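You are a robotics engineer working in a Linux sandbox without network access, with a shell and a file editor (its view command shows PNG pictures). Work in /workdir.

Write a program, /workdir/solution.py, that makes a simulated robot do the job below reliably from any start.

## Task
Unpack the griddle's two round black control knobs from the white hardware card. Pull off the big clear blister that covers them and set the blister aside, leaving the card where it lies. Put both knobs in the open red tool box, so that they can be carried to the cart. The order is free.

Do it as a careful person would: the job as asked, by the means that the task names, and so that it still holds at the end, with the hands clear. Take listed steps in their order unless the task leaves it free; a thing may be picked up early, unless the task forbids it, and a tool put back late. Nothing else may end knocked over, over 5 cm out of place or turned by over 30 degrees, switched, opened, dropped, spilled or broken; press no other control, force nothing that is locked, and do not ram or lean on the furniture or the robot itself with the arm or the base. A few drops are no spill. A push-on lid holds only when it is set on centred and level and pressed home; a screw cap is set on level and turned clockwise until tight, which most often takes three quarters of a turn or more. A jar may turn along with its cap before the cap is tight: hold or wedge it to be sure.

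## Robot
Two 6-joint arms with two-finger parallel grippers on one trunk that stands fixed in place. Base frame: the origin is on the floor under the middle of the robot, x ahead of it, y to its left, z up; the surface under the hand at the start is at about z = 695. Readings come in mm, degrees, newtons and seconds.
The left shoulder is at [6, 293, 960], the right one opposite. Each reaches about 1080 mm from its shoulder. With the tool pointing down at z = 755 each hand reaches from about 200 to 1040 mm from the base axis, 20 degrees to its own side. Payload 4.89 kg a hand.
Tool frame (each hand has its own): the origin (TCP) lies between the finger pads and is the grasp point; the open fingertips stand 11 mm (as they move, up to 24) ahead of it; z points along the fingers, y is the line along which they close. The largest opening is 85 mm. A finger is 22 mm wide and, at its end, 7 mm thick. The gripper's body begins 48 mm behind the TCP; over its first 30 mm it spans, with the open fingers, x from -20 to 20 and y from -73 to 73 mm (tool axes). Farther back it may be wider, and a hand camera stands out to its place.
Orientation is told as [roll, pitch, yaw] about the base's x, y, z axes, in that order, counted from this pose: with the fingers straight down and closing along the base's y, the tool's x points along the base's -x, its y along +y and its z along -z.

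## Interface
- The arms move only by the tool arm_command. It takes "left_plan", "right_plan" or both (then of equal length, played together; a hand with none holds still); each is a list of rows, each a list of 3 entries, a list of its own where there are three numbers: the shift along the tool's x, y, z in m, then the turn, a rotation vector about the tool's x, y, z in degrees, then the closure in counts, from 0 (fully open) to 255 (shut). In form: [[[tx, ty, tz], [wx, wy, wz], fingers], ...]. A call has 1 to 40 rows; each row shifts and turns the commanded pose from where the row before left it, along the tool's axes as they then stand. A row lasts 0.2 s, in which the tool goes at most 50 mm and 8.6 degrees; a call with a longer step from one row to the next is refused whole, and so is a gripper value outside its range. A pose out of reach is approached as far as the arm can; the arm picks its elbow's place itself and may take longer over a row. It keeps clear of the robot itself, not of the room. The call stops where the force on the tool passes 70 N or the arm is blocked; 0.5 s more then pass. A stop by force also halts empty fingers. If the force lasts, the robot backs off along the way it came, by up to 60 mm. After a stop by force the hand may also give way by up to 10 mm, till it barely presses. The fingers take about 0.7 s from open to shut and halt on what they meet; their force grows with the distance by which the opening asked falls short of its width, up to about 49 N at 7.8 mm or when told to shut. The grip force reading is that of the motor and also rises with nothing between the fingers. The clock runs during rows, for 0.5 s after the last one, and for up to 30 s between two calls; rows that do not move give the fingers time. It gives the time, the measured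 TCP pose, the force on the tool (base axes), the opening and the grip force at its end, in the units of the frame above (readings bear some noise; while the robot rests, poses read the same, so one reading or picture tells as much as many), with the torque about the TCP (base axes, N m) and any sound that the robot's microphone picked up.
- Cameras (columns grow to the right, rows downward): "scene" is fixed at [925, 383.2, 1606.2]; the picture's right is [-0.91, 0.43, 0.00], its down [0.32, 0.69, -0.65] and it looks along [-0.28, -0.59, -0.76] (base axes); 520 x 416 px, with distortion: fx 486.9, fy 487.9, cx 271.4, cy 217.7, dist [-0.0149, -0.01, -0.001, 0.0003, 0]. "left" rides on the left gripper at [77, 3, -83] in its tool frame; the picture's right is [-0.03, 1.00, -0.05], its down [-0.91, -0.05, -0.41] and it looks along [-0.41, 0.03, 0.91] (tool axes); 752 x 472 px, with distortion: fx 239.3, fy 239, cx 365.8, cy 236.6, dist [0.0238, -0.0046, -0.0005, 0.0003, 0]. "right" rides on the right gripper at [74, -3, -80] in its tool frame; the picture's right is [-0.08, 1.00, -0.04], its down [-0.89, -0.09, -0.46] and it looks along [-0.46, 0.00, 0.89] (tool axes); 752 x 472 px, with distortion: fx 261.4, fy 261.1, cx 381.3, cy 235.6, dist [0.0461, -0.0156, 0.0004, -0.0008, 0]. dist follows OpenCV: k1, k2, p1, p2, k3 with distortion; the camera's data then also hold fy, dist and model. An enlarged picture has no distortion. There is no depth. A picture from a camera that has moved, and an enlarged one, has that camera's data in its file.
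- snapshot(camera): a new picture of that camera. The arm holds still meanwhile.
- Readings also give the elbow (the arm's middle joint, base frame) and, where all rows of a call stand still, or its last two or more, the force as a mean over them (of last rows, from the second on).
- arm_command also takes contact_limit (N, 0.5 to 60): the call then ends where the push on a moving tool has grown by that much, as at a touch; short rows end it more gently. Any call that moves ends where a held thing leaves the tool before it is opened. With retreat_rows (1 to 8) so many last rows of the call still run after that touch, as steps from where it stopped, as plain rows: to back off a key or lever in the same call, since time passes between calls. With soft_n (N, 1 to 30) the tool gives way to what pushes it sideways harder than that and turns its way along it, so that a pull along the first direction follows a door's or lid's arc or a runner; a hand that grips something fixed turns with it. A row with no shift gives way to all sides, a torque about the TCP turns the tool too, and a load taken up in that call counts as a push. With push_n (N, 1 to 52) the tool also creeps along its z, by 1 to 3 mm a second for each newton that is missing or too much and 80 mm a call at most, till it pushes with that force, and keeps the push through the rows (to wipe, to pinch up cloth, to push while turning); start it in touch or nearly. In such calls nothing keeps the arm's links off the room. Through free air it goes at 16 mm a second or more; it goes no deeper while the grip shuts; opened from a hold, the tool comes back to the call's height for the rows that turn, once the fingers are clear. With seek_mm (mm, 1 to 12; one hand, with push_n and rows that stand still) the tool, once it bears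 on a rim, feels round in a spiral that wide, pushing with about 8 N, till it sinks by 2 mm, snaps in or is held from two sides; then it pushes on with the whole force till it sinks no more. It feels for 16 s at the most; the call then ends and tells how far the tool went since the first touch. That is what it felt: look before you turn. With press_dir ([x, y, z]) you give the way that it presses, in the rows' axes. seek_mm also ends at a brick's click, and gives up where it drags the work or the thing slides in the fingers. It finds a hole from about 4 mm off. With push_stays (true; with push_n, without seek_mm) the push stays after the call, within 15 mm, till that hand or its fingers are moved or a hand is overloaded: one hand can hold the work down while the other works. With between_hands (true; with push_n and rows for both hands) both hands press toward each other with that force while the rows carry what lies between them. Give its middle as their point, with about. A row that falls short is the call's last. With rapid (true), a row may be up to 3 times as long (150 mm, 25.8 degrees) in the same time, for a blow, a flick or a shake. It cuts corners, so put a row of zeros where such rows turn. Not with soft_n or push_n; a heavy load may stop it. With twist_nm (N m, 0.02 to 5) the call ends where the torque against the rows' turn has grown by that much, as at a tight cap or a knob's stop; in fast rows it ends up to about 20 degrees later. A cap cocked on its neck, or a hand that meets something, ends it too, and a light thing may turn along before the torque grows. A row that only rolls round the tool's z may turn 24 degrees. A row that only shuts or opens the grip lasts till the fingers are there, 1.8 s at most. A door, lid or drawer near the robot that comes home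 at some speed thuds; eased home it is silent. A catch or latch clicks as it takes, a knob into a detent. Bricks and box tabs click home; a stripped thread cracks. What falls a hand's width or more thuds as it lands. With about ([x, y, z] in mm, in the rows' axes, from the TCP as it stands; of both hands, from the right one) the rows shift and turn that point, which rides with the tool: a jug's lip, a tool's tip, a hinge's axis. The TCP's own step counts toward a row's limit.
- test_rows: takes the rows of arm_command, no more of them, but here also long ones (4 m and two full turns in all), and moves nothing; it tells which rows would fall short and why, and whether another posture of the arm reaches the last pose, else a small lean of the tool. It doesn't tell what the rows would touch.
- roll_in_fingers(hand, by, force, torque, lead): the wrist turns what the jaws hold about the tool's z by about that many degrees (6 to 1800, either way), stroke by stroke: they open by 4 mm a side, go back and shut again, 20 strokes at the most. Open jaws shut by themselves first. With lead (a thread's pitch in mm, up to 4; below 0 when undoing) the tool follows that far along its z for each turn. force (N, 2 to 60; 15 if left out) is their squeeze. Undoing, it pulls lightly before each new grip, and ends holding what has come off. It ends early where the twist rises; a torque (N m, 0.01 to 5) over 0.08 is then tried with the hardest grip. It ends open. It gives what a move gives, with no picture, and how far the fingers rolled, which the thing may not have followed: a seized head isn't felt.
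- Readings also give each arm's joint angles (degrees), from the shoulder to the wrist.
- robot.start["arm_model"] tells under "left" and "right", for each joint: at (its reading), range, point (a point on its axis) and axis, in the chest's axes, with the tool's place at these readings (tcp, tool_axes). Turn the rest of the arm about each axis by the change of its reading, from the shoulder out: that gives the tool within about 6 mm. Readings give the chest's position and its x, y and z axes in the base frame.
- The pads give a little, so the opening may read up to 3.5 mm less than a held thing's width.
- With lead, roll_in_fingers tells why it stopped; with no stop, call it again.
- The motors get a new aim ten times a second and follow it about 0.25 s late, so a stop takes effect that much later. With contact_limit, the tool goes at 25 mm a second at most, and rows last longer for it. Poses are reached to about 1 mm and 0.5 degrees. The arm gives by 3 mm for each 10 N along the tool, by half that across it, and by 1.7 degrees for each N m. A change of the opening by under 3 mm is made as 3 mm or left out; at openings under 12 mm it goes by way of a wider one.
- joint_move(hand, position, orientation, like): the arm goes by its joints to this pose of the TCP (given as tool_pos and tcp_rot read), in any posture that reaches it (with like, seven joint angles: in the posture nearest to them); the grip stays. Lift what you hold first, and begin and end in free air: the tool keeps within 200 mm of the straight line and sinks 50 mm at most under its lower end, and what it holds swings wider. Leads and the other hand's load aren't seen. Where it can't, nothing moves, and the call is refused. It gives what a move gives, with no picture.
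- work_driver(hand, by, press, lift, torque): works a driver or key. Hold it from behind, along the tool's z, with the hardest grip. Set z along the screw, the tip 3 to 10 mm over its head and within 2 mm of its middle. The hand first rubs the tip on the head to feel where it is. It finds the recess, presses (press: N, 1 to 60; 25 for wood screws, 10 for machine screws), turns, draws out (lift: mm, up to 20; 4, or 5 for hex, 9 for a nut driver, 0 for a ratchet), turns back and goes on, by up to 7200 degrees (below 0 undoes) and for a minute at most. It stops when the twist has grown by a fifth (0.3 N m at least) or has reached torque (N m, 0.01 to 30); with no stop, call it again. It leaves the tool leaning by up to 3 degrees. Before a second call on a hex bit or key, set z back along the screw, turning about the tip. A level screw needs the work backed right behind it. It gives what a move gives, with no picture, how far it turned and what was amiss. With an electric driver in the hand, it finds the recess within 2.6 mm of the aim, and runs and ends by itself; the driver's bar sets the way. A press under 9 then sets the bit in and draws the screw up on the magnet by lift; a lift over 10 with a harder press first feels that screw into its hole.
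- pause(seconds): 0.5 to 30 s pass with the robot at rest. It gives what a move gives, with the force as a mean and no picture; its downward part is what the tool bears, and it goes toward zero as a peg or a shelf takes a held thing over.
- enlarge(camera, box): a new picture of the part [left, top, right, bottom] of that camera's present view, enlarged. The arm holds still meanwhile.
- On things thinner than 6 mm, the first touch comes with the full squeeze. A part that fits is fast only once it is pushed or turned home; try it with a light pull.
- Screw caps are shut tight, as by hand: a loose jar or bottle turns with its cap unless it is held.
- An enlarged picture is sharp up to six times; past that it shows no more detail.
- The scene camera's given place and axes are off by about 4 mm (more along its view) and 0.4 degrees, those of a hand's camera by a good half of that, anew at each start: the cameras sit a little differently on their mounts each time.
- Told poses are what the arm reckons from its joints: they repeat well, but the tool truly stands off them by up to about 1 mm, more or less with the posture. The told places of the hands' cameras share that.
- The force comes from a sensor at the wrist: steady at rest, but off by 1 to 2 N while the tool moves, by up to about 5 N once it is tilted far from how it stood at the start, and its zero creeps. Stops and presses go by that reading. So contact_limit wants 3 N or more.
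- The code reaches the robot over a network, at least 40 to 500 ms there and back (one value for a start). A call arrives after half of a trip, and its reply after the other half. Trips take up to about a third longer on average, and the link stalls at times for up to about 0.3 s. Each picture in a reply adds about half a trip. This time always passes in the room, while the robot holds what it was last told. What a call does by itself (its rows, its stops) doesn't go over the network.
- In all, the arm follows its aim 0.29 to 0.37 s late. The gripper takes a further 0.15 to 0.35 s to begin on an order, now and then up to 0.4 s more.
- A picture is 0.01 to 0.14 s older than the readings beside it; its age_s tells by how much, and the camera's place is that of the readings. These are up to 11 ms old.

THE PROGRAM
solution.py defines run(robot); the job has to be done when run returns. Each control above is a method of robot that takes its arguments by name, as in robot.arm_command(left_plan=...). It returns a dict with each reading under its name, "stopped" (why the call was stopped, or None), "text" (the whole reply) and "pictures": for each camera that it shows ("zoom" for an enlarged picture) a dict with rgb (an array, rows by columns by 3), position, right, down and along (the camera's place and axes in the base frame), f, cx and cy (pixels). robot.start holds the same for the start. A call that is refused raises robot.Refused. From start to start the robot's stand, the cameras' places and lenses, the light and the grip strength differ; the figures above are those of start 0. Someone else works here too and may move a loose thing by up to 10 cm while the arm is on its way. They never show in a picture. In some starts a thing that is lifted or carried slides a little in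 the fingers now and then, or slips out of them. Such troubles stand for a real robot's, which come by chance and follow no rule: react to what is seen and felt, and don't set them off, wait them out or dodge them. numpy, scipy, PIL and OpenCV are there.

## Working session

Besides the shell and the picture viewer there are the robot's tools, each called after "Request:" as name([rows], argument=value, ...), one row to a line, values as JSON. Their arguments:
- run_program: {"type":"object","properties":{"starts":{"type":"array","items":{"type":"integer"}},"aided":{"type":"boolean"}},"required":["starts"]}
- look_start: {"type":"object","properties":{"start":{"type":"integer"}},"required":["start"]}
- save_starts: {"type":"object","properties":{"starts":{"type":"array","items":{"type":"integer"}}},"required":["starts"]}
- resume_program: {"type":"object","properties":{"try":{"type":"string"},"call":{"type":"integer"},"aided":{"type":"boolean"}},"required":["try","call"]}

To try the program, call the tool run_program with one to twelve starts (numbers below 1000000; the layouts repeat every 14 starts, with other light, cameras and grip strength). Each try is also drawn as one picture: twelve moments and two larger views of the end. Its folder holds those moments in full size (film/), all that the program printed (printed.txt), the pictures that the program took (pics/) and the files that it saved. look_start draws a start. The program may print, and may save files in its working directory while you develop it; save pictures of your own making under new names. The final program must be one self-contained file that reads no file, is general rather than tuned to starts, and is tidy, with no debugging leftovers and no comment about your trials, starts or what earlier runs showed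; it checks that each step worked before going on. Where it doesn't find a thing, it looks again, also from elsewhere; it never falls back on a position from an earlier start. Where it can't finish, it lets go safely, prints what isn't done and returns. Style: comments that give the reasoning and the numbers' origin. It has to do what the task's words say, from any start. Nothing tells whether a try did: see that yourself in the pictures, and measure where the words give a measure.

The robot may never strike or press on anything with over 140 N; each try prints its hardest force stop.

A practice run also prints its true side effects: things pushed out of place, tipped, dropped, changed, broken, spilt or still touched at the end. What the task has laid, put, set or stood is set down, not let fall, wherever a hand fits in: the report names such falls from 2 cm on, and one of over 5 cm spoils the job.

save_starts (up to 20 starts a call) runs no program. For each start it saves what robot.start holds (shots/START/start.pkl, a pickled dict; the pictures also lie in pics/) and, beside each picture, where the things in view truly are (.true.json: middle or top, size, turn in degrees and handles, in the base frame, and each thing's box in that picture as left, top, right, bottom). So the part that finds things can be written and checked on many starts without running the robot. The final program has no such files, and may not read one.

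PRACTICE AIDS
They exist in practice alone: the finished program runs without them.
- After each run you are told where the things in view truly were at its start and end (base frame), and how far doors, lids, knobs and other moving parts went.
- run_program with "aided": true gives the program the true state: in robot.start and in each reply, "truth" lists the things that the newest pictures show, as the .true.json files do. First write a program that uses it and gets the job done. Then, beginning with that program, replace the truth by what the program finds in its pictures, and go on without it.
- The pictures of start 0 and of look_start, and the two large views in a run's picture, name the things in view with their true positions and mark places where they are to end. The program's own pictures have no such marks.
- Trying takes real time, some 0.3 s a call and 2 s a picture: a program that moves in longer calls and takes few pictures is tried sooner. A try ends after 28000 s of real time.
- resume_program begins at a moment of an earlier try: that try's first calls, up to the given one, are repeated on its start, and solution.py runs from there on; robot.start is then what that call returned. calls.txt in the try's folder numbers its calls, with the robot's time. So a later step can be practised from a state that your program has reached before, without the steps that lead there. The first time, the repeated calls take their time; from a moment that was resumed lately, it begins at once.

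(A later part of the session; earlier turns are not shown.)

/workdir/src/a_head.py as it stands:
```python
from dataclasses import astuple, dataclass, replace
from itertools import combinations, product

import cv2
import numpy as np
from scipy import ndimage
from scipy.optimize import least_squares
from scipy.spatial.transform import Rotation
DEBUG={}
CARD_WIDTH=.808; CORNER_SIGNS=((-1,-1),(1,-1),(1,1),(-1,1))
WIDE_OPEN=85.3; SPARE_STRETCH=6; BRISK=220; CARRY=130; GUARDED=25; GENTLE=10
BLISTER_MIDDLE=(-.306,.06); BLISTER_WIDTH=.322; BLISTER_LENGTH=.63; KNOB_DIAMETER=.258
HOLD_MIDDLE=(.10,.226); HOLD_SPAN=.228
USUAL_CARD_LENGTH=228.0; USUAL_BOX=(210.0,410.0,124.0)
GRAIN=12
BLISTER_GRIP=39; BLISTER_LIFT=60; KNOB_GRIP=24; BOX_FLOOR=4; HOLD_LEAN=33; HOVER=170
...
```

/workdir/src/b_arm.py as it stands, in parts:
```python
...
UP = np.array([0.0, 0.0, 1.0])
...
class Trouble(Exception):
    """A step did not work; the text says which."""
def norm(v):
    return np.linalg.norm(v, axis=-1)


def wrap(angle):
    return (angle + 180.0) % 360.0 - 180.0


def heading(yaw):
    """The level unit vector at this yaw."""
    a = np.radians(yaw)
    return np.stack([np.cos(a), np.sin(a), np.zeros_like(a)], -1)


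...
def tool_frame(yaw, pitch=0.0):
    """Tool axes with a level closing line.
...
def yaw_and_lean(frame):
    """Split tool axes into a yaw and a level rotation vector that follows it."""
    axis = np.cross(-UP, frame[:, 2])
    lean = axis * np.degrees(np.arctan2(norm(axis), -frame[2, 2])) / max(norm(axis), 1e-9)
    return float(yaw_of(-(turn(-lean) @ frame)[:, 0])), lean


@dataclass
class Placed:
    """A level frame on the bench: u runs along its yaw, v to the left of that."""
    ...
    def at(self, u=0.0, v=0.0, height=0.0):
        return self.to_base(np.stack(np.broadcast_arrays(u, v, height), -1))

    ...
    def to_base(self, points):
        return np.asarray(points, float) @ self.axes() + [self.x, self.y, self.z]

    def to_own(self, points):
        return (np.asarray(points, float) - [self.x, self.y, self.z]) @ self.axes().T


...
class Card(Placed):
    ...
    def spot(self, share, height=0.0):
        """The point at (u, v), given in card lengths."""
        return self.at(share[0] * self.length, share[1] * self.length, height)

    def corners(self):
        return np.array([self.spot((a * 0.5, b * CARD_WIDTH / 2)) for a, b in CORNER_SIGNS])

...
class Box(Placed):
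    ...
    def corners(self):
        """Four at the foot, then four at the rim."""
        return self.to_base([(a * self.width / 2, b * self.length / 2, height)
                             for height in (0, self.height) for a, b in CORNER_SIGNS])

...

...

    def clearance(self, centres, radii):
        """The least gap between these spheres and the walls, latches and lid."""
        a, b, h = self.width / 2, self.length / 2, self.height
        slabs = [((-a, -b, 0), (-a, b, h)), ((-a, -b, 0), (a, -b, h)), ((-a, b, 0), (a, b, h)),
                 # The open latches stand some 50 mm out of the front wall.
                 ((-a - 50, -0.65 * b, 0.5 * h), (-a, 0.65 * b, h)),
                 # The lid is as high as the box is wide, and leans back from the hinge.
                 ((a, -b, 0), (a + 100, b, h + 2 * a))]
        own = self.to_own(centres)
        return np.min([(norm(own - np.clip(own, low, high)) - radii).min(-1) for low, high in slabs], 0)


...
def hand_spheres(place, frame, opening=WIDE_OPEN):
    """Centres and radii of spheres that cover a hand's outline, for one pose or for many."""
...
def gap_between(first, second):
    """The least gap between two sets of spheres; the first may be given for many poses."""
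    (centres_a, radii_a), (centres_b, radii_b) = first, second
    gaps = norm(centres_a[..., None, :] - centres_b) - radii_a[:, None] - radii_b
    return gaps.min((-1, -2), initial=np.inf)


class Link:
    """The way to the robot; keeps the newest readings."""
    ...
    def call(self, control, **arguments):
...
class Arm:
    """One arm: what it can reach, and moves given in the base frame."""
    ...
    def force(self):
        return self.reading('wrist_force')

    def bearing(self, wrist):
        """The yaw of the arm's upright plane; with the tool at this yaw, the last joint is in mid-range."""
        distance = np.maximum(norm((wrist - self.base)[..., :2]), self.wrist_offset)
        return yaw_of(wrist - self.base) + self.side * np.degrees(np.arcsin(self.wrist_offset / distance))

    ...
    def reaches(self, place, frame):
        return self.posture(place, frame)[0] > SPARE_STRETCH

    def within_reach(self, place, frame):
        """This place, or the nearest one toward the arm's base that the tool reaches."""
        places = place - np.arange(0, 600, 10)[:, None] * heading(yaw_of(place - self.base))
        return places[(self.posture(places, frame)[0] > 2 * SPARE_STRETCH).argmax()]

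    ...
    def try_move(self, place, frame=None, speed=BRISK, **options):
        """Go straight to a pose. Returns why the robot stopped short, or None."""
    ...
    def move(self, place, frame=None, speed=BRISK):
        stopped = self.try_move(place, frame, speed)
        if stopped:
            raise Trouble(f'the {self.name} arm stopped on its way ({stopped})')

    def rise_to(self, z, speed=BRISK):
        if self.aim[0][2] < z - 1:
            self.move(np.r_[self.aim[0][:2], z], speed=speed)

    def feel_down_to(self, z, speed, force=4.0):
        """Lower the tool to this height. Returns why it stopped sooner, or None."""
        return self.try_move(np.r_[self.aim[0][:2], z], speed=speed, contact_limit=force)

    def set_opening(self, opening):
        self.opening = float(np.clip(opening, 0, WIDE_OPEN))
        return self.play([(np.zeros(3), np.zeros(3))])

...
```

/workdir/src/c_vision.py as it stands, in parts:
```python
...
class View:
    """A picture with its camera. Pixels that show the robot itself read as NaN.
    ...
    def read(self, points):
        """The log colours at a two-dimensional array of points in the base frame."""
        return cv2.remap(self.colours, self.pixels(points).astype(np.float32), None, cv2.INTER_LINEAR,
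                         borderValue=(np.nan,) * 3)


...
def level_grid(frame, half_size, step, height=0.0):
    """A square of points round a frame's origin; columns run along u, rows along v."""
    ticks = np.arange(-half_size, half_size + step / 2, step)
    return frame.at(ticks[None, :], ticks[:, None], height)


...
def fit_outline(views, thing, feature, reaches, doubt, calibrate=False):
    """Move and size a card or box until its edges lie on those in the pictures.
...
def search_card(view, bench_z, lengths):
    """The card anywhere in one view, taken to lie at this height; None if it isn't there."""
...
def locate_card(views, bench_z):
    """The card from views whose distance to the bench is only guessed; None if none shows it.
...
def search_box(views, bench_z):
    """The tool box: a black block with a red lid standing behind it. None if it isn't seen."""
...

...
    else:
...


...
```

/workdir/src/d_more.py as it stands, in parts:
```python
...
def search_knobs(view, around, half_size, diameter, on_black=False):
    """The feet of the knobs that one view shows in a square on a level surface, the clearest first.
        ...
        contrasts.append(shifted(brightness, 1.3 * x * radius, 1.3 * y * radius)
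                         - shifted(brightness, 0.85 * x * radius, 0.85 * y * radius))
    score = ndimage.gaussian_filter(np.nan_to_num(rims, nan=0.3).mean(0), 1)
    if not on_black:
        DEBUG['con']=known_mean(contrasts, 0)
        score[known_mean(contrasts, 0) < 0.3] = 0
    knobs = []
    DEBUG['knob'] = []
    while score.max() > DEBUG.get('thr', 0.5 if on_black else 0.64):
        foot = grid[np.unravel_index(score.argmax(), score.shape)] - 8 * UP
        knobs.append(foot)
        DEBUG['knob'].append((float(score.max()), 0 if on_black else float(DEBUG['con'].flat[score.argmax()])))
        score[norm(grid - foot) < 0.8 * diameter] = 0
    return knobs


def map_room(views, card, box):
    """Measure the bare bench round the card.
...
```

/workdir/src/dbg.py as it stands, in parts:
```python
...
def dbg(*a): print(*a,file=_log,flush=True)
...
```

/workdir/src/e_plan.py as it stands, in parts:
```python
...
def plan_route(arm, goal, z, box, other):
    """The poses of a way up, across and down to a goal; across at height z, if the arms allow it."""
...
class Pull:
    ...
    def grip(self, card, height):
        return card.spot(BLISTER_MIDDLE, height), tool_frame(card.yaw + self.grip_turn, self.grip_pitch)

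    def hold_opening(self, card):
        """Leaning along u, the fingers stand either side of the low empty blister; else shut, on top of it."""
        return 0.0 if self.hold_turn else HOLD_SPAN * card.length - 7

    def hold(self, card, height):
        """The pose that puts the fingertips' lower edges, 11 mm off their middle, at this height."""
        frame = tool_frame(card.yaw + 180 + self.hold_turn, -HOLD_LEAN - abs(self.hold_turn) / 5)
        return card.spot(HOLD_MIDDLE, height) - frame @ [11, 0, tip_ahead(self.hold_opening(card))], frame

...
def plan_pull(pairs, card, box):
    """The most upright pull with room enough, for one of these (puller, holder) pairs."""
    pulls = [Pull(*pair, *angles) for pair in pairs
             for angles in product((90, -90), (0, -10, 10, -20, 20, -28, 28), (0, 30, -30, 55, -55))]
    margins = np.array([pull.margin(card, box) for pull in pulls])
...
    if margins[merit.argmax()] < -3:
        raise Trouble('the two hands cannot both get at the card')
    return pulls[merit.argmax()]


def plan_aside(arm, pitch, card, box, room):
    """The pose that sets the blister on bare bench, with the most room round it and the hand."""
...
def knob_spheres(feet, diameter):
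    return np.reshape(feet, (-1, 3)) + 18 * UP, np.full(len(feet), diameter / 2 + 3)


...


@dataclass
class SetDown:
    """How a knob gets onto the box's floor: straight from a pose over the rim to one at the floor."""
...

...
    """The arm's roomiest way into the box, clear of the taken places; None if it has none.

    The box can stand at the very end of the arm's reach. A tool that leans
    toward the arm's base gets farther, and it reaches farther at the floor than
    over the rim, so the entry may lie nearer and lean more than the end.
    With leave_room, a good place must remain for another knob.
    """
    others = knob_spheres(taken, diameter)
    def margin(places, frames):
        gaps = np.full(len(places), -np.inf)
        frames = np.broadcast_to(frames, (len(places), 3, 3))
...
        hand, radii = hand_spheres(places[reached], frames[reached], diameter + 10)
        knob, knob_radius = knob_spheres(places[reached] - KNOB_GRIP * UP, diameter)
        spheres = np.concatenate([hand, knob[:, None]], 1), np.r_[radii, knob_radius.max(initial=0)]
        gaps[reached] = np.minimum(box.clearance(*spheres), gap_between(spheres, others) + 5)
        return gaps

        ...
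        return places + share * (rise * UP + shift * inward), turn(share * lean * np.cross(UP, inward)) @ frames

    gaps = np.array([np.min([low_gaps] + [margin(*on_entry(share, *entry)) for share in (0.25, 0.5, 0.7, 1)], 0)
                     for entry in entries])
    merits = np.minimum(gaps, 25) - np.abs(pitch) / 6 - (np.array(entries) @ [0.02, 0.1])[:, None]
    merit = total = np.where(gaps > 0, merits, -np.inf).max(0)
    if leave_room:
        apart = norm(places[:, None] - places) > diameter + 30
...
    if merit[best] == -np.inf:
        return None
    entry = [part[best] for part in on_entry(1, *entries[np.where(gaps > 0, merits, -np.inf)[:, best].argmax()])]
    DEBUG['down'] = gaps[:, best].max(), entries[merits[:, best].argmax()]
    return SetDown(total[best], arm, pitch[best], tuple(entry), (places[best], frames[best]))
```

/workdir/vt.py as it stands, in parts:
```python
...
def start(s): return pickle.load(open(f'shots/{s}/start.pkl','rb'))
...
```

```bash
cd /workdir && python - <<'E'
s=open('src/e_plan.py').read()
s=s.replace("""    DEBUG['pull'] = margins
    merit = np.minimum(margins, 10) - [abs(pull.grip_pitch) / 10 + abs(pull.hold_turn) / 5 for pull in pulls]
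""","""    # The arm that stands nearer to the blister's end of the card had better pull, or the two would cross.
    crossed = [card.to_own(pull.puller.base)[0] > card.to_own(pull.holder.base)[0] + 200 for pull in pulls]
    leans = [abs(pull.grip_pitch) / 10 + abs(pull.hold_turn) / 5 for pull in pulls]
    merit = np.minimum(margins, 10) - leans - crossed
""")
s=s.replace("""        total = merit + 2 * np.minimum(merit, np.where(apart, merit, -20).max(1, initial=-20))
    # Among equals, the place nearest to the box's middle line.
    best = (total - np.abs(box.to_own(places)[:, 0]) / 100).argmax()""","""        total = (merit + 2 * np.minimum(merit, np.where(apart, merit, -20).max(1, initial=-20))) / 3
    # Among equals, a place near the box's middle line and near the hand.
    best = (total - np.abs(box.to_own(places)[:, 0]) / 100 - norm(places - near) / 300).argmax()""")
s=s.replace("def plan_set_down(arm, box, diameter, taken, pitches, leave_room):","def plan_set_down(arm, box, diameter, near, taken, pitches, leave_room):")
s=s.replace("near = arm.reaches(places, frames)","reached = arm.reaches(places, frames)").replace("[near]","[reached]")
s=s.replace('''@dataclass
class SetDown:''','''def plan_pick(arm, foot, pitch, others, card, box, failed_yaws):
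    """The pose that takes a knob with the most room round the fingers; None if there is none."""
    diameter = KNOB_DIAMETER * card.length
    yaws = card.yaw + np.arange(0, 360, 10)
    frames = np.array([tool_frame(yaw, pitch) for yaw in yaws])
    place = foot + KNOB_GRIP * UP
    centres, radii = hand_spheres(place, frames, diameter + KNOB_PLAY)
    own = card.to_own(centres)
    gaps = [box.clearance(centres, radii) - 5, box.clearance(centres + 80 * UP, radii) - 5,
            gap_between((centres, radii), knob_spheres(others, diameter)) + 5]
    for low, high in np.array(SMALL_BLISTERS) * card.length:
        gaps.append((norm(own - np.clip(own, low, high)) - radii).min(1) + 5)
    merit = np.minimum(np.min(gaps, 0), 12) - np.abs(wrap(yaws - arm.bearing(place))) / 100
    for yaw in failed_yaws:  # a knob that lies tilted wants to be taken across another way
        merit -= 15 * np.cos(np.radians(yaws - yaw)) ** 4
    merit[~(arm.reaches(place, frames) & arm.reaches(place + 80 * UP, frames)) | (np.minimum(*gaps[:2]) < -8)] = -np.inf
    DEBUG['pick'] = np.round(np.array(gaps)[:, merit.argmax()])
    return (place, frames[merit.argmax()]) if merit.max() > -np.inf else None


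@dataclass
class SetDown:''')
open('src/e_plan.py','w').write(s)
open('src/a_head.py','a').write('''KNOB_PLAY=16; OVERHEAD=280; TRIES=4
SMALL_BLISTERS=(((-0.06,-0.34,0),(0.46,0.32,0.09)),((0.24,-0.34,0),(0.46,0.32,0.13)),((-0.14,-0.34,0),(0.1,-0.225,0.05)))
''')
s=open('src/c_vision.py').read()
s+='''def find_again(views, thing):
    """Where a card or box of known size lies now; None if the views don't show it."""
    if isinstance(thing, Card):
        feature, guesses = paleness, [search_card(view, thing.z, [thing.length]) for view in views]
    else:
        feature, guesses = blackness, [search_box(views, thing.z)]
    doubt = [30, 30, 0.01, 15] + [0.01] * (len(astuple(thing)) - 4)
    fits = [fit_outline(views, replace(thing, x=guess.x, y=guess.y, yaw=guess.yaw), feature, (15, 6, 3), doubt)
            for guess in [thing] + guesses if guess]
    # The old place stands unless another fits clearly better.
    found, support = max(fits, key=lambda fit: fit[1] + 0.1 * (fit is fits[0]))
    DEBUG['again'] = [round(fit[1], 2) for fit in fits]
    return found if support > 0.5 else None


def distance_moved(before, after):
    return norm(after.corners() - before.corners()).max()


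'''
open('src/c_vision.py','w').write(s)
s=open('src/b_arm.py').read()
s=s.rstrip()+'''

    def holds_something(self):
        """After a moment for the fingers to settle: do they stand wider than they were asked to?"""
        self.set_opening(self.opening)
        return self.width > self.opening + 2


'''
open('src/b_arm.py','w').write(s)
E
cat > src/f_job.py <<'E'
# --------------------------------------------------------------------------
# The job
# --------------------------------------------------------------------------

class Job:
    """What is known of the bench, and the steps that change it."""

    def __init__(self, robot):
        self.link = Link(robot)
        self.arms = [Arm(self.link, name) for name in ('left', 'right')]
        self.mounts = {camera: np.zeros(6) for camera in ('left', 'right', 'scene')}
        self.first_views = [View(camera, picture, self.mounts[camera], self.arms)
                            for camera, picture in robot.start['pictures'].items()]
        self.card = self.box = None
        self.worker = self.arms[0]
        self.load = None  # the pose at which the worker took up what it holds
        self.blister_aside = False
        self.packed = []  # where knobs were set down, in the box's frame
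        self.seen_in_box = []  # where the last look into the box showed knobs, likewise
        self.lost_at = []  # where the hand was when it lost a knob
        self.failed_yaws = []

    # ---- Moving and looking

    def other(self, arm):
        return self.arms[arm is self.arms[0]]

    def travel(self, arm, goal, height=None, speed=BRISK):
        """Go to a pose; a long way leads over the bottles and mills on the bench."""
        if height is None:
            height = OVERHEAD if norm((goal[0] - arm.place)[:2]) > 200 else HOVER
        for pose in plan_route(arm, goal, self.card.z + height, self.box, self.other(arm)):
            arm.move(*pose, speed)

    def park(self, arm):
        """Draw a hand back to its own side, high over the bench."""
        place = np.r_[(arm.base + 390 * heading(10 * arm.side))[:2], self.card.z + 400]
        if norm(arm.place - place) > 30:
            self.travel(arm, (place, tool_frame(0)))

    def work_with(self, arm):
        self.park(self.other(arm))
        self.worker = arm

    def look(self, camera):
        picture = self.link.call('snapshot', camera=camera)['pictures'][camera]
        return View(camera, picture, self.mounts[camera], self.arms)

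    def look_down_on(self, target, height, yaw=None):
        """A view from the worker's hand, as near above a place as the arm and the box allow."""
        arm = self.worker
        yaw = float(arm.bearing(target)) if yaw is None else yaw
        frame = tool_frame(yaw)
        # The camera sits some 75 mm behind the fingers, and sees a little farther ahead than back.
        places = [arm.within_reach(np.r_[target[:2], self.card.z + height + more] + 30 * heading(yaw), frame)
                  for more in range(0, 240, 30)]
        self.travel(arm, (max(places, key=lambda p: min(self.box.clearance(*hand_spheres(p, frame)), 25)), frame))
        return self.look(arm.name)

    def check_card(self, views, tolerance):
        """Take the card's place from these views; a move beyond the tolerance upsets the step."""
        found = find_again(views, self.card) or find_again(views + [self.look('scene')], self.card)
        dbg('card', found, DEBUG['again'], found and distance_moved(self.card, found))
        if not found:
            raise Trouble('the card is not to be seen')
        before, self.card = self.card, found
        if distance_moved(before, found) > tolerance:
            raise Trouble('the card has moved')

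    def check_box(self, view):
        """Take the box's new place if it has been moved, and tell whether it has."""
        found = find_again([view, self.look('scene')], self.box)
        dbg('box', found, DEBUG['again'], found and distance_moved(self.box, found))
        if not found:
            raise Trouble('the tool box is not to be seen')
        moved = distance_moved(self.box, found) > 10
        if moved:
            self.box = found
        return moved

    # ---- Getting to know the bench

    def find_card_and_box(self):
        views = list(self.first_views)
        start_z = [arm.place[2] for arm in self.arms]
        lookouts = [(arm, z, arm.side * swing) for swing in (-20, 35, 5) for arm, z in zip(self.arms, start_z)]
        while True:
            # The hands start some 370 mm over the bench; the search allows for a quarter more or less.
            card = locate_card(views, min(start_z) - 370)
            if card:
                self.card, _ = fit_outline(views, card, paleness, (12, 5, 3), [20, 20, 20, 5, 20], calibrate=True)
                self.box = search_box(views, self.card.z)
            if self.box:
                return
            if not lookouts:
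                raise Trouble('the tool box was not found' if card else 'the hardware card was not found')
            arm, z, swing = lookouts.pop(0)
            arm.try_move(np.r_[(arm.base + 620 * heading(swing))[:2], z + 50], tool_frame(swing, -10))
            views.append(self.look(arm.name))

    def study_card_and_box(self):
        """Measure both closely; the open jaws clear the blister by as little as 3 mm a side.

        Views of the card from three sides and heights tell its place apart
        from the error of the camera's mount. Returns the views of the bench.
        """
        arm, views = self.worker, []
        for swing, height in ((0, 270), (-100, 215), (100, 165)):
            views.append(self.look_down_on(self.card.at(), height, arm.bearing(self.card.at()) + swing))
            self.check_card(views[-1:], 20)
        scene = self.look('scene')
        self.card, support = fit_outline(views + [scene], self.card, paleness, (10, 4, 2), [20, 20, 10, 5, 10],
                                         calibrate=True)
        dbg('STUDY', self.card, support, self.mounts)
        if support < 0.8:
            raise Trouble('the views of the card disagree')
        for _ in range(TRIES):
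            # The picture's long side lies along the box.
            above_box = self.look_down_on(self.box.at(-40), 380, self.box.yaw)
            if not self.check_box(above_box):
                break
            views, scene = [], self.look('scene')
        self.box, support = fit_outline(views + [above_box, scene], replace(self.box, z=self.card.z - 1), blackness,
                                  (30, 15, 6), [15, 15, 1, 4, 15, 25, 10])
        dbg('STUDY', self.box, support)
        return views

    # ---- The blister

    def choose_aside(self, pull, views):
        """Look down on the widest bare patch, for from there the things round it hide none of it."""
        places = level_grid(self.card, 250, 10).reshape(-1, 3)
        _, from_not_bare = map_room(views or self.first_views, self.card, self.box)
        patch = places[np.argmax(from_not_bare(places) - norm(places - self.card.at()) / 5)]
        views = views + [self.look_down_on(patch, OVERHEAD + 20)]
        aside = plan_aside(pull.puller, pull.grip_pitch, self.card, self.box, map_room(views, self.card, self.box))
        dbg('ASIDE', self.card.to_own(aside[0]), yaw_and_lean(aside[1])[0] - self.card.yaw, DEBUG['aside'])
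        return aside

    def hold_card_down(self, pull):
        """The card is far lighter than the blister is tight, so it would come up with it."""
        holder = pull.holder
        holder.set_opening(pull.hold_opening(self.card))
        self.travel(holder, pull.hold(self.card, 50), HOVER + 40)
        self.check_card([self.look(pull.puller.name)], 6)
        place, frame = pull.hold(self.card, 0)
        holder.move(place + 25 * UP, frame, CARRY)
        if not holder.feel_down_to(place[2] - 15, GENTLE):
            raise Trouble('the holding hand did not feel the card')
        too_high = holder.place[2] - place[2]
        dbg('TOUCH', too_high)
        if not pull.hold_turn and abs(too_high) < 7:
            self.card.z += too_high  # touch tells the height better than the cameras
            self.box.z += too_high
        # Arm and fingers give about 0.6 mm a newton at this lean: 7 mm press with some 12 N.
        holder.move(holder.aim[0] - 7 * UP, speed=GUARDED)

    def pull_blister(self, pull, squeeze):
        arm = pull.puller
        arm.move(*pull.grip(self.card, 115))
        self.check_card([self.look(arm.name)], 6)
        arm.move(*pull.grip(self.card, 70), CARRY)
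        # The blister's shoulders are round: a light touch on one only guides the jaws.
        if arm.feel_down_to(self.card.z + BLISTER_GRIP, 1.5 * GENTLE, force=8):
            if arm.place[2] > self.card.z + BLISTER_GRIP + 5:
                raise Trouble('the jaws did not get over the blister')
        width = BLISTER_WIDTH * self.card.length
        arm.set_opening(width - squeeze)
        if not arm.holds_something():
            raise Trouble('the blister is not between the jaws')
        self.load = arm.aim
        arm.move(arm.aim[0] + 18 * UP, speed=GENTLE)
        # The blister weighs next to nothing, so a lasting pull means that it still sticks.
        if arm.force[2] < -5 or not arm.holds_something():
            raise Trouble('the blister did not come off')
        arm.rise_to(self.card.z + BLISTER_GRIP + BLISTER_LIFT, CARRY / 2)

    def set_blister_aside(self, attempt):
        pull = plan_pull([self.arms, self.arms[::-1]], self.card, self.box)
        arm, holder = pull.puller, pull.holder
        self.work_with(arm)
        views = self.study_card_and_box()
        pull = plan_pull([(arm, holder)], self.card, self.box)
        dbg('PULL', arm.name, pull.grip_turn, pull.grip_pitch, pull.hold_turn)
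        place, frame = self.choose_aside(pull, views)
        self.travel(arm, pull.grip(self.card, HOVER))
        self.hold_card_down(pull)
        # 4 mm under its width is about the lightest grip that these jaws have; thin plastic wants no more.
        self.pull_blister(pull, squeeze=4 + attempt)
        holder.move(*pull.hold(self.card, 50), CARRY / 2)
        self.park(holder)
        # Turning over the card's middle sweeps over nothing that stands on the bench.
        arm.move(self.card.at(0, 0, BLISTER_GRIP + BLISTER_LIFT), frame, CARRY)
        arm.move(np.r_[place[:2], arm.aim[0][2]], speed=CARRY)
        self.set_down(self.card.z + BLISTER_GRIP, WIDE_OPEN)
        self.blister_aside = True
        arm.rise_to(self.card.z + BLISTER_GRIP + 90, CARRY / 2)

    def set_down(self, z, opening):
        """Lower the load until it bears on something at about this height of the tool; only then let go."""
        arm = self.worker
        if not (arm.feel_down_to(z + 15, GUARDED) or arm.feel_down_to(z - 20, GENTLE)):
            raise Trouble('nothing was felt under the load')
        if not arm.holds_something():
            raise Trouble('the load slipped out of the fingers')
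        dbg('SETDOWN', arm.place[2] - z)
        if arm.place[2] > z + 22:  # it may have slid or tipped in the fingers by this much
            raise Trouble('the load met something too soon')
        arm.set_opening(opening)
        self.load = None

    # ---- The knobs

    @property
    def diameter(self):
        return KNOB_DIAMETER * self.card.length

    def loose_knobs(self, view, middle):
        feet = search_knobs(view, Placed(*middle[:2], self.card.z, 0), 220, self.diameter)
        dbg('knobs', np.round(feet, 1).tolist(), DEBUG['knob'])
        return [foot for foot in feet if not self.box.contains(foot, -10)]

    def find_loose_knobs(self):
        """The knobs outside the box: where they were packed, where one was lost, or round about."""
        home = self.card.spot(BLISTER_MIDDLE)
        around = [home + 200 * heading(self.card.yaw + turned) for turned in (180, 270, 90)]
        for middle, height in [(home, 200)] + [(place, OVERHEAD) for place in self.lost_at[::-1] + around]:
            view = self.look_down_on(middle, height)
            self.card = find_again([view], self.card) or self.card
            if feet := self.loose_knobs(view, middle):
                return feet
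        return []

    def look_into_box(self):
        view = self.look_down_on(self.box.at(), OVERHEAD + 40, self.box.yaw)
        self.check_box(view)
        floor = replace(self.box, z=self.box.z + BOX_FLOOR)
        feet = search_knobs(view, floor, self.box.length / 2, self.diameter, on_black=True)
        dbg('in box', np.round(feet, 1).tolist(), DEBUG['knob'])
        self.seen_in_box = [self.box.to_own(foot) for foot in feet if self.box.contains(foot, 15)]

    def choose_set_down(self, arms, pitches):
        taken = [self.box.to_base(place) for place in self.packed + self.seen_in_box]
        plans = [plan_set_down(arm, self.box, self.diameter, self.card.at(), taken, pitches, not taken) for arm in arms]
        if not any(plans):
            raise Trouble('no free place in the tool box can be reached')
        # Changing arms has to be worth 4 mm of room.
        plan = max(filter(None, plans), key=lambda plan: plan.merit + 4 * (plan.arm is self.worker))
        dbg('DOWN', plan.arm.name, plan.pitch, self.box.to_own(plan.floor[0]), [p and round(p.merit) for p in plans])
        return plan

    def pick_knob(self, feet, pitch):
        arm = self.worker
        foot = feet[0]
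        for _ in range(TRIES):
            others = [other for other in feet if norm(other - foot) > self.diameter / 2]
            pick = plan_pick(arm, foot, pitch, others, self.card, self.box, self.failed_yaws)
            dbg('PICK', foot, DEBUG['pick'])
            if not pick:
                raise Trouble('the hand cannot get at a knob')
            place, frame = pick
            arm.opening = self.diameter + KNOB_PLAY
            self.travel(arm, (place + 80 * UP, frame))
            feet = self.loose_knobs(self.look(arm.name), foot)
            if not feet:
                raise Trouble('a knob is no longer where it was seen')
            before, foot = foot, min(feet, key=lambda other: norm(other - place))
            if norm(foot - before) < 6:
                place = place + (foot - before) / 2
                break
        arm.move(place + 45 * UP, speed=CARRY)
        if arm.feel_down_to(place[2], GUARDED):
            arm.move(arm.place + 2 * UP)  # shutting must not drag the card along
        arm.set_opening(0)
        self.load = arm.aim
        self.failed_yaws.append(yaw_and_lean(frame)[0])
        if arm.width < 0.55 * self.diameter:
            raise Trouble('the jaws missed a knob')
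        arm.rise_to(place[2] + 60, CARRY / 2)
        if not arm.holds_something():
            raise Trouble('a knob stayed behind')
        self.failed_yaws = []

    def pack_knob(self, feet):
        plan = self.choose_set_down(self.arms, (0, 10, -10, 20, -20, 30, 40))
        arm = plan.arm
        self.work_with(arm)
        # Taken at the pitch that it is set down with, the knob lands level.
        self.pick_knob(feet, plan.pitch)
        for _ in range(TRIES):
            self.travel(arm, plan.entry, plan.entry[0][2] - self.card.z, CARRY)
            if not self.check_box(self.look(arm.name)):
                break
            plan = self.choose_set_down([arm], plan.pitch + np.array([0, 12, -12]))
        place, frame = plan.floor
        short = 0.15  # the share of the way that is left for the gentle set-down
        if stopped := arm.try_move(place + short * (plan.entry[0] - place) * UP, frame, GUARDED, contact_limit=7):
            arm.move(*plan.entry, CARRY)
            raise Trouble(f'the hand did not get into the box ({stopped})')
        try:
            self.set_down(place[2], self.diameter + 10)
            self.packed.append(self.box.to_own(place - KNOB_GRIP * UP))
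        finally:
            arm.move(place + short * (plan.entry[0] - place) * UP, frame, CARRY / 2)
            arm.move(*plan.entry, CARRY)

    # ---- The whole

    def back_off(self):
        """Put back what is still held, open the hands and lift them off the work."""
        arm = self.worker
        if self.load and arm.holds_something():
            place, frame = self.load
            if norm((arm.place - place)[:2]) > 10:
                self.travel(arm, (place + 60 * UP, frame), arm.place[2] - self.card.z, CARRY)
            arm.feel_down_to(place[2], 1.5 * GENTLE)
        elif self.load:
            self.lost_at.append(arm.place)
        self.load = None
        arm.set_opening(max(arm.opening, arm.width + 14))
        for arm in self.arms:
            if self.card and arm.place[2] < self.card.z + 100:
                arm.try_move(arm.within_reach(arm.place + 60 * UP, arm.frame), speed=CARRY / 2)
            arm.set_opening(WIDE_OPEN)

    def with_retries(self, step):
        for attempt in range(TRIES):
            try:
                return step(attempt)
            except Trouble as trouble:
                if attempt == TRIES - 1:
                    raise
                print(f'Trying again: {trouble}.')
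                self.back_off()

    def pack_next_knob(self, attempt):
        if attempt:
            self.look_into_box()
        feet = self.find_loose_knobs()
        if feet:
            self.pack_knob(feet)
        return bool(feet)

    def do(self):
        self.find_card_and_box()
        self.with_retries(self.set_blister_aside)
        while len(self.packed) < 2 and self.with_retries(self.pack_next_knob):
            pass
        self.look_into_box()
        if max(len(self.packed), len(self.seen_in_box)) < 2:
            raise Trouble('a knob was found neither on the bench nor in the box')
        self.park(self.worker)


def run(robot):
    job = Job(robot)
    try:
        job.do()
        print('Done.')
    except Trouble as trouble:
        print(f'Not done: {trouble}.')
        job.back_off()
E
python - <<'E'
s=open('/workdir/src/b_arm.py').read()
s=s.replace('''    def clearance(self, centres, radii):''','''    def contains(self, point, inset):
        """Whether the point lies over the floor, at least so far from the walls."""
        return bool((np.abs(self.to_own(point)[:2]) < np.array([self.width, self.length]) / 2 - inset).all())

    def clearance(self, centres, radii):''')
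open('/workdir/src/b_arm.py','w').write(s)
s=open('/workdir/src/d_more.py').read()
s=s.replace("DEBUG.get('thr', 0.5)","DEBUG.get('thr', 0.5 if on_black else 0.64)")
open('/workdir/src/d_more.py','w').write(s)
E
cat > mk.sh <<'E'
cd /workdir; cat src/a_head.py src/b_arm.py src/c_vision.py src/d_more.py src/e_plan.py src/dbg.py src/f_job.py $@ > solution.py; python -m py_compile solution.py
E
echo "np.set_printoptions(precision=1,suppress=True)" >> src/dbg.py; sh mk.sh
```

```text
(no output)
```

Request:
run_program(starts=[2,1], aided=true)

```text
start 2: the program ran to its end; ended at 208 s after 93 calls; force stops 0; side effects: none; picture: runs/008_start2/film.png
truly, at the start (base frame, mm): hardware card middle [622.0, -17.0, 781.0], turned 139.0 degrees; control knob middle [643.0, -99.0, 788.0], turned 139.0 degrees; tool box middle [1044.0, -118.0, 828.0], turned -39.0 degrees; control knob middle [688.0, -48.0, 788.0], turned 143.0 degrees; salt mill middle [701.0, 228.0, 860.0], turned -51.0 degrees; shear pin blister middle [616.0, 75.0, 776.0], turned 139.0 degrees; shear pin middle [619.0, 75.0, 773.0], turned -43.0 degrees; penlight battery middle [656.0, -313.0, 773.0], turned -24.0 degrees; cross screwdriver middle [518.0, -337.0, 783.0], turned 31.0 degrees; cotter pin blister middle [669.0, 28.0, 771.0], turned 139.0 degrees; penlight battery middle [700.0, -194.0, 773.0], turned 48.0 degrees; sprung leg of the cotter pin middle [668.0, 30.0, 768.0], turned to -0.0 degrees (shut 0.0, open 12.0); cotter pin middle [670.0, 29.0, 768.0], turned -18.0 degrees; knob blister middle [665.0, -73.0, 790.0], turned 139.0 degrees; left tool box latch middle [862.0, -144.0, 854.0], turned to 80.0 degrees (shut 0.0, open 80.0); instruction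 sheet middle [406.0, -211.0, 766.0], its own corners [[589.0, -190.0, 766.0], [431.0, -29.0, 766.0], [223.0, -232.0, 766.0], [381.0, -393.0, 766.0]], 100% lying open
truly, at the end (base frame, mm): hardware card middle [624.0, -16.0, 781.0], turned 138.0 degrees; control knob middle [934.0, -43.0, 790.0], turned -57.0 degrees; tool box middle [1044.0, -118.0, 828.0], turned -39.0 degrees; control knob middle [1010.0, -78.0, 790.0], turned -124.0 degrees; cross screwdriver middle [518.0, -337.0, 783.0], turned 31.0 degrees; pliers middle [601.0, -451.0, 774.0], turned 70.0 degrees
truly, parts that move: sprung leg of the cotter pin turns from 0 (shut) to 12 (open) degrees: -0 at the start, -0 to -0 on the way, -0 at the end; left tool box latch turns from 0 (shut) to 80 (open) degrees: 80 at the start, 80 to 80 on the way, 80 at the end; right tool box latch turns from 0 (shut) to 80 (open) degrees: 80 at the start, 80 to 80 on the way, 80 at the end; tool box lid turns from 0 (shut) to 105 (open) degrees: 105 at the start, 105 to 105 on the way, 105 at the end
Done.

start 1: the program ran to its end; ended at 93 s after 50 calls; force stops 0; side effects: none; picture: runs/008_start1/film.png
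truly, at the start (base frame, mm): hardware card middle [421.0, 482.0, 823.0], turned -172.0 degrees; control knob middle [500.0, 443.0, 830.0], turned -172.0 degrees; tool box middle [737.0, 782.0, 878.0], turned 6.0 degrees; control knob middle [491.0, 513.0, 830.0], turned -168.0 degrees; instruction sheet middle [402.0, 200.0, 807.0], its own corners [[505.0, 359.0, 807.0], [273.0, 339.0, 808.0], [299.0, 40.0, 807.0], [531.0, 60.0, 807.0]], 100% lying open; knob blister middle [495.0, 478.0, 832.0], turned -172.0 degrees; cross screwdriver middle [579.0, 236.0, 823.0], turned 77.0 degrees; shear pin blister middle [343.0, 540.0, 818.0], turned -172.0 degrees; cotter pin blister middle [417.0, 550.0, 812.0], turned -172.0 degrees; shear pin middle [345.0, 542.0, 814.0], turned 6.0 degrees; cotter pin middle [417.0, 552.0, 809.0], turned 42.0 degrees; sprung leg of the cotter pin middle [415.0, 550.0, 809.0], turned to -0.0 degrees (shut 0.0, open 12.0); left tool box latch middle [638.0, 630.0, 908.0], turned to 80.0 degrees (shut 0.0, open 80.0); pliers middle [658.0, 255.0, 816.0], turned 80.0 degrees
truly, at the end (base frame, mm): hardware card middle [421.0, 483.0, 823.0], turned -172.0 degrees; control knob middle [500.0, 443.0, 830.0], turned -172.0 degrees; tool box middle [737.0, 782.0, 878.0], turned 6.0 degrees; control knob middle [490.0, 514.0, 830.0], turned -168.0 degrees; knob blister middle [495.0, 479.0, 834.0], turned -174.0 degrees; cotter pin blister middle [416.0, 551.0, 812.0], turned -172.0 degrees; cotter pin middle [417.0, 552.0, 809.0], turned 44.0 degrees; sprung leg of the cotter pin middle [415.0, 551.0, 809.0], turned to -0.0 degrees (shut 0.0, open 12.0); penlight battery middle [613.0, 421.0, 814.0], turned 106.0 degrees; shear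 pin blister middle [343.0, 541.0, 818.0], turned -172.0 degrees; shear pin middle [345.0, 543.0, 814.0], turned 7.0 degrees; tank hook middle [633.0, 536.0, 823.0], turned 121.0 degrees; left tool box latch middle [638.0, 630.0, 908.0], turned to 80.0 degrees (shut 0.0, open 80.0); penlight battery middle [669.0, 393.0, 814.0], turned 79.0 degrees; instruction sheet middle [402.0, 200.0, 807.0], its own corners [[505.0, 359.0, 807.0], [273.0, 339.0, 808.0], [299.0, 40.0, 807.0], [531.0, 60.0, 807.0]], 100% lying open; shelf screw middle [725.0, 417.0, 812.0], turned 172.0 degrees
truly, parts that move: sprung leg of the cotter pin turns from 0 (shut) to 12 (open) degrees: -0 at the start, -0 to -0 on the way, -0 at the end; left tool box latch turns from 0 (shut) to 80 (open) degrees: 80 at the start, 80 to 80 on the way, 80 at the end; tool box lid turns from 0 (shut) to 105 (open) degrees: 105 at the start, 105 to 105 on the way, 105 at the end; right tool box latch turns from 0 (shut) to 80 (open) degrees: 80 at the start, 80 to 80 on the way, 80 at the end
Trying again: the right arm has no free way.
Trying again: the right arm has no free way.
Trying again: the right arm has no free way.
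Not done: the right arm has no free way.
```

```bash
cd /workdir && cp solution.py backup_v1.py; cat > lg.sh <<'E'
cut -d'#' -f1 runs/$1/log.txt | grep -v snapshot | sed -E 's/([0-9]+\.[0-9]{1,2})[0-9]+/\1/g; s/np.float64//g; s/stopped in row [0-9]+ \((left|right) hand\)//; s/; the commanded pose.*//' | cut -c1-${2:-170}
E
sh lg.sh 008_start2 | grep -v -E '^[0-9]+ .* F .*[0-9]  $' ; sh lg.sh 008_start1 | sed -n '14,60p'
```

```text
card Card(x=620.86, y=-14.52, z=770.80, yaw=138.40, length=227.01) [1.0, 1.0] 3.80
card Card(x=624.25, y=-17.77, z=770.80, yaw=138.55, length=227.01) [0.9, 0.9] 4.95
card Card(x=617.19, y=-16.91, z=770.80, yaw=138.36, length=227.01) [0.6, 0.7] 7.57
STUDY Card(x=621.32, y=-16.72, z=766.15, yaw=138.47, length=227.70) 1.0 {'left': array([ 0.1, -0.1,  0.3,  0. ,  0. ,  0. ]), 'right': array([-2. , -0.8, -0.5,  0. , -0.1
box Box(x=1042.55, y=-119.92, z=770.34, yaw=50.95, width=218.25, length=442.25, height=114.16) [0.9, 0.9] 4.71
STUDY Box(x=1041.47, y=-116.83, z=764.72, yaw=51.05, width=217.71, length=441.90, height=116.92) 0.94
PULL right 90 0 0
ASIDE [ -50. -170.   39.] -170.0 28.95
card Card(x=622.08, y=-17.13, z=766.15, yaw=138.56, length=227.70) [0.9, 0.9] 1.06
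23 53.9 l 20 [568.4, -39.0, 791.0] [-0.3, -33.0, -41.2] F [1.1, -1.1, -0.9] w 45.1 0.0 : TOUCH 
TOUCH -0.34
card Card(x=622.92, y=-16.24, z=765.81, yaw=138.27, length=227.70) [0.9, 0.9] 1.85
31 68.7 r 9 [666.0, -72.3, 824.1] [-0.1, 0.1, -131.8] F [-0.7, 0.4, -0.7] w 73.6 22.1 heard: pop 
40 93.2 r 18 [772.9, 76.7, 805.3] [0.2, 0.1, -32.0] F [-0.3, 1.0, 0.6] w 73.6 22.1 : TOUCH 
SETDOWN 0.48
knobs [[687.1, -48.6, 765.8], [642.1, -98.1, 765.8]] [(0.90, 0.82), (0.89, 0.51)]
DOWN right 30 [10.5 46.4 28. ] [-3, 17]
PICK [687.1 -48.6 765.8] [34. 38. 14.  9. 56. 45.]
knobs [[688.8, -51.3, 765.8], [645.3, -99.3, 765.8]] [(0.90, 0.73), (0.88, 0.80)]
box Box(x=1041.42, y=-115.86, z=764.38, yaw=51.07, width=217.71, length=441.90, height=116.93) [0.9, 0.9] 1.05
61 138.6 r 18 [1013.7, -77.9, 793.1] [0.1, 29.9, 171.2] F [-1.2, 0.3, -0.3] w 61.6 45.7 : TOUCH 
SETDOWN 0.71
knobs [[644.0, -98.4, 765.8]] [(0.94, 0.67)]
DOWN right 10 [ -9.5 130.4  28. ] [2, 18]
PICK [644.  -98.4 765.8] [ 77. 101.  inf  15.  76.  61.]
knobs [[642.8, -98.2, 765.8]] [(0.90, 0.99)]
box Box(x=1041.22, y=-116.21, z=764.38, yaw=51.02, width=217.71, length=441.90, height=116.93) [0.9, 0.9] 0.77
84 189.6 r 18 [934.0, -41.5, 798.7] [0.1, 10.3, 171.2] F [-0.5, 0.6, 0.2] w 60.4 45.2 : TOUCH 
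SETDOWN 6.31
box Box(x=1041.86, y=-117.07, z=764.38, yaw=51.02, width=217.71, length=441.90, height=116.93) [0.9, 0.9] 0.54
in box [[1000.7, -84.8, 768.4], [846.1, 5.5, 768.4], [932.5, -45.1, 768.4], [846.9, -72.3, 768.4], [996.5, 186.7, 768.4], [932.1, -141.2, 768.4]] [(0.82, 0), (0.70, 0), (
PULL left 90 20 0
14 31.9 l 12 [426.6, 738.1, 1104.6] [-0.3, -0.2, 57.2] F [0.4, 0.3, 0.9] w 85.2 0.0  
ASIDE [  -0. -170.   39.] -360.0 29.18
16 37.6 l 24 [496.0, 478.2, 1085.2] [0.0, 20.2, -82.5] F [0.0, 0.6, 0.5] w 85.2 0.2  
17 39.7 l 7 [496.4, 478.3, 974.8] [0.0, 20.2, -82.4] F [-0.2, 0.0, 0.5] w 85.2 0.0  
18 41.1 r 1 [444.6, -488.1, 1204.8] [0.0, 0.0, 0.0] F [0.2, -0.2, 0.1] w 48.4 0.0  
19 46.9 r 26 [400.4, 424.3, 894.4] [-0.1, -33.0, 8.0] F [-1.7, -1.4, -0.5] w 48.4 0.0  
20 48.5 r 5 [401.0, 423.9, 880.4] [0.0, -33.1, 7.9] F [-1.4, -1.4, 0.0] w 48.4 0.1  
card Card(x=419.70, y=482.76, z=805.05, yaw=187.76, length=242.49) [1.0, 1.0] 1.10
22 50.5 r 5 [400.3, 424.7, 854.9] [0.0, -33.1, 7.9] F [-1.7, -1.7, 0.3] w 48.4 0.1  
23 53.9 r 20 [399.8, 425.1, 832.1] [0.0, -33.1, 7.9] F [-1.6, -1.9, 0.9] w 48.4 0.0 : TOUCH 
TOUCH 2.07
24 54.9 r 2 [399.9, 425.2, 831.6] [0.1, -33.4, 7.8] F [-2.2, -3.4, 11.2] w 48.8 1.4  
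25 56.7 l 6 [494.6, 478.1, 922.5] [0.0, 20.2, -82.4] F [0.3, 0.4, 0.8] w 85.2 0.1  
card Card(x=419.90, y=482.81, z=807.13, yaw=187.84, length=242.49) [0.9, 0.9] 0.39
27 58.9 l 6 [495.9, 478.9, 877.3] [0.0, 20.2, -82.4] F [-0.1, -0.1, 1.2] w 85.2 0.1  
28 61.8 l 11 [495.6, 478.3, 846.6] [0.0, 20.2, -82.4] F [0.1, -0.2, 0.5] w 85.2 0.1  
29 63.2 l 1 [495.5, 478.0, 846.9] [0.0, 20.2, -82.4] F [0.7, 0.2, 0.7] w 77.6 18.8  
30 64.0 l 1 [495.4, 478.0, 846.9] [0.0, 20.2, -82.4] F [0.7, 0.1, 0.6] w 77.6 18.6  
31 66.4 l 9 [495.4, 478.7, 865.1] [0.0, 20.2, -82.4] F [-0.3, 0.4, 0.1] w 77.6 19.4 heard: pop 
32 67.2 l 1 [495.5, 478.8, 865.1] [0.0, 20.2, -82.4] F [0.0, 0.2, 0.2] w 77.6 18.7  
33 69.4 l 8 [495.3, 478.4, 906.5] [0.0, 20.2, -82.4] F [0.0, 0.0, 0.3] w 77.6 18.4  
34 71.8 r 9 [401.1, 424.2, 881.9] [0.0, -33.1, 7.9] F [-2.1, -1.5, -0.8] w 48.4 0.1  
35 72.7 l 1 [495.4, 478.5, 906.2] [0.0, 20.2, -82.4] F [-0.2, 0.1, 0.2] w 77.2 19.0  
36 77.3 l 20 [495.4, 478.7, 872.6] [0.0, 20.2, -82.4] F [0.5, 0.0, 0.9] w 77.2 18.6  
37 78.3 l 1 [495.4, 478.7, 872.6] [0.0, 20.2, -82.4] F [0.4, 0.1, 1.4] w 85.2 0.0  
38 80.8 l 9 [495.3, 478.5, 932.4] [0.0, 20.2, -82.4] F [-0.4, 0.1, 0.5] w 85.2 0.0  
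39 81.6 l 1 [495.3, 478.6, 932.4] [0.0, 20.2, -82.4] F [-0.4, 0.1, 0.4] w 85.2 0.1  
40 84.0 r 9 [401.8, 423.7, 940.8] [0.0, -33.1, 7.9] F [-1.5, -1.3, -1.0] w 48.4 0.1  
41 85.4 r 1 [401.6, 423.9, 941.0] [0.0, -33.1, 7.9] F [-1.8, -1.1, -0.4] w 85.2 0.1  
42 86.4 l 1 [495.3, 478.6, 932.4] [0.0, 20.2, -82.4] F [-0.3, 0.2, 0.7] w 85.2 0.1  
43 87.2 l 1 [495.3, 478.6, 932.4] [0.0, 20.2, -82.4] F [-0.2, 0.3, 0.5] w 85.2 0.0  
44 88.0 r 1 [401.6, 423.9, 941.0] [0.0, -33.1, 7.9] F [-1.7, -0.9, -0.7] w 85.2 0.0  
45 89.0 l 1 [495.3, 478.6, 932.4] [0.0, 20.2, -82.4] F [-0.2, 0.1, 0.4] w 85.2 0.2  
46 89.8 l 1 [495.3, 478.6, 932.4] [0.0, 20.2, -82.4] F [-0.3, 0.3, 0.4] w 85.2 0.0  
47 90.7 r 1 [401.7, 423.9, 941.0] [0.0, -33.1, 7.9] F [-1.6, -1.2, -0.7] w 85.2 0.2  
48 91.7 l 1 [495.3, 478.6, 932.4] [0.0, 20.2, -82.4] F [-0.3, 0.2, 0.5] w 85.2 0.0  
49 92.5 l 1 [495.3, 478.6, 932.4] [0.0, 20.2, -82.4] F [-0.4, 0.3, 0.6] w 85.2 0.1  
50 93.3 r 1 [401.7, 423.9, 941.0] [0.0, -33.1, 7.9] F [-2.0, -1.1, -0.6] w 85.2 0.0  
```

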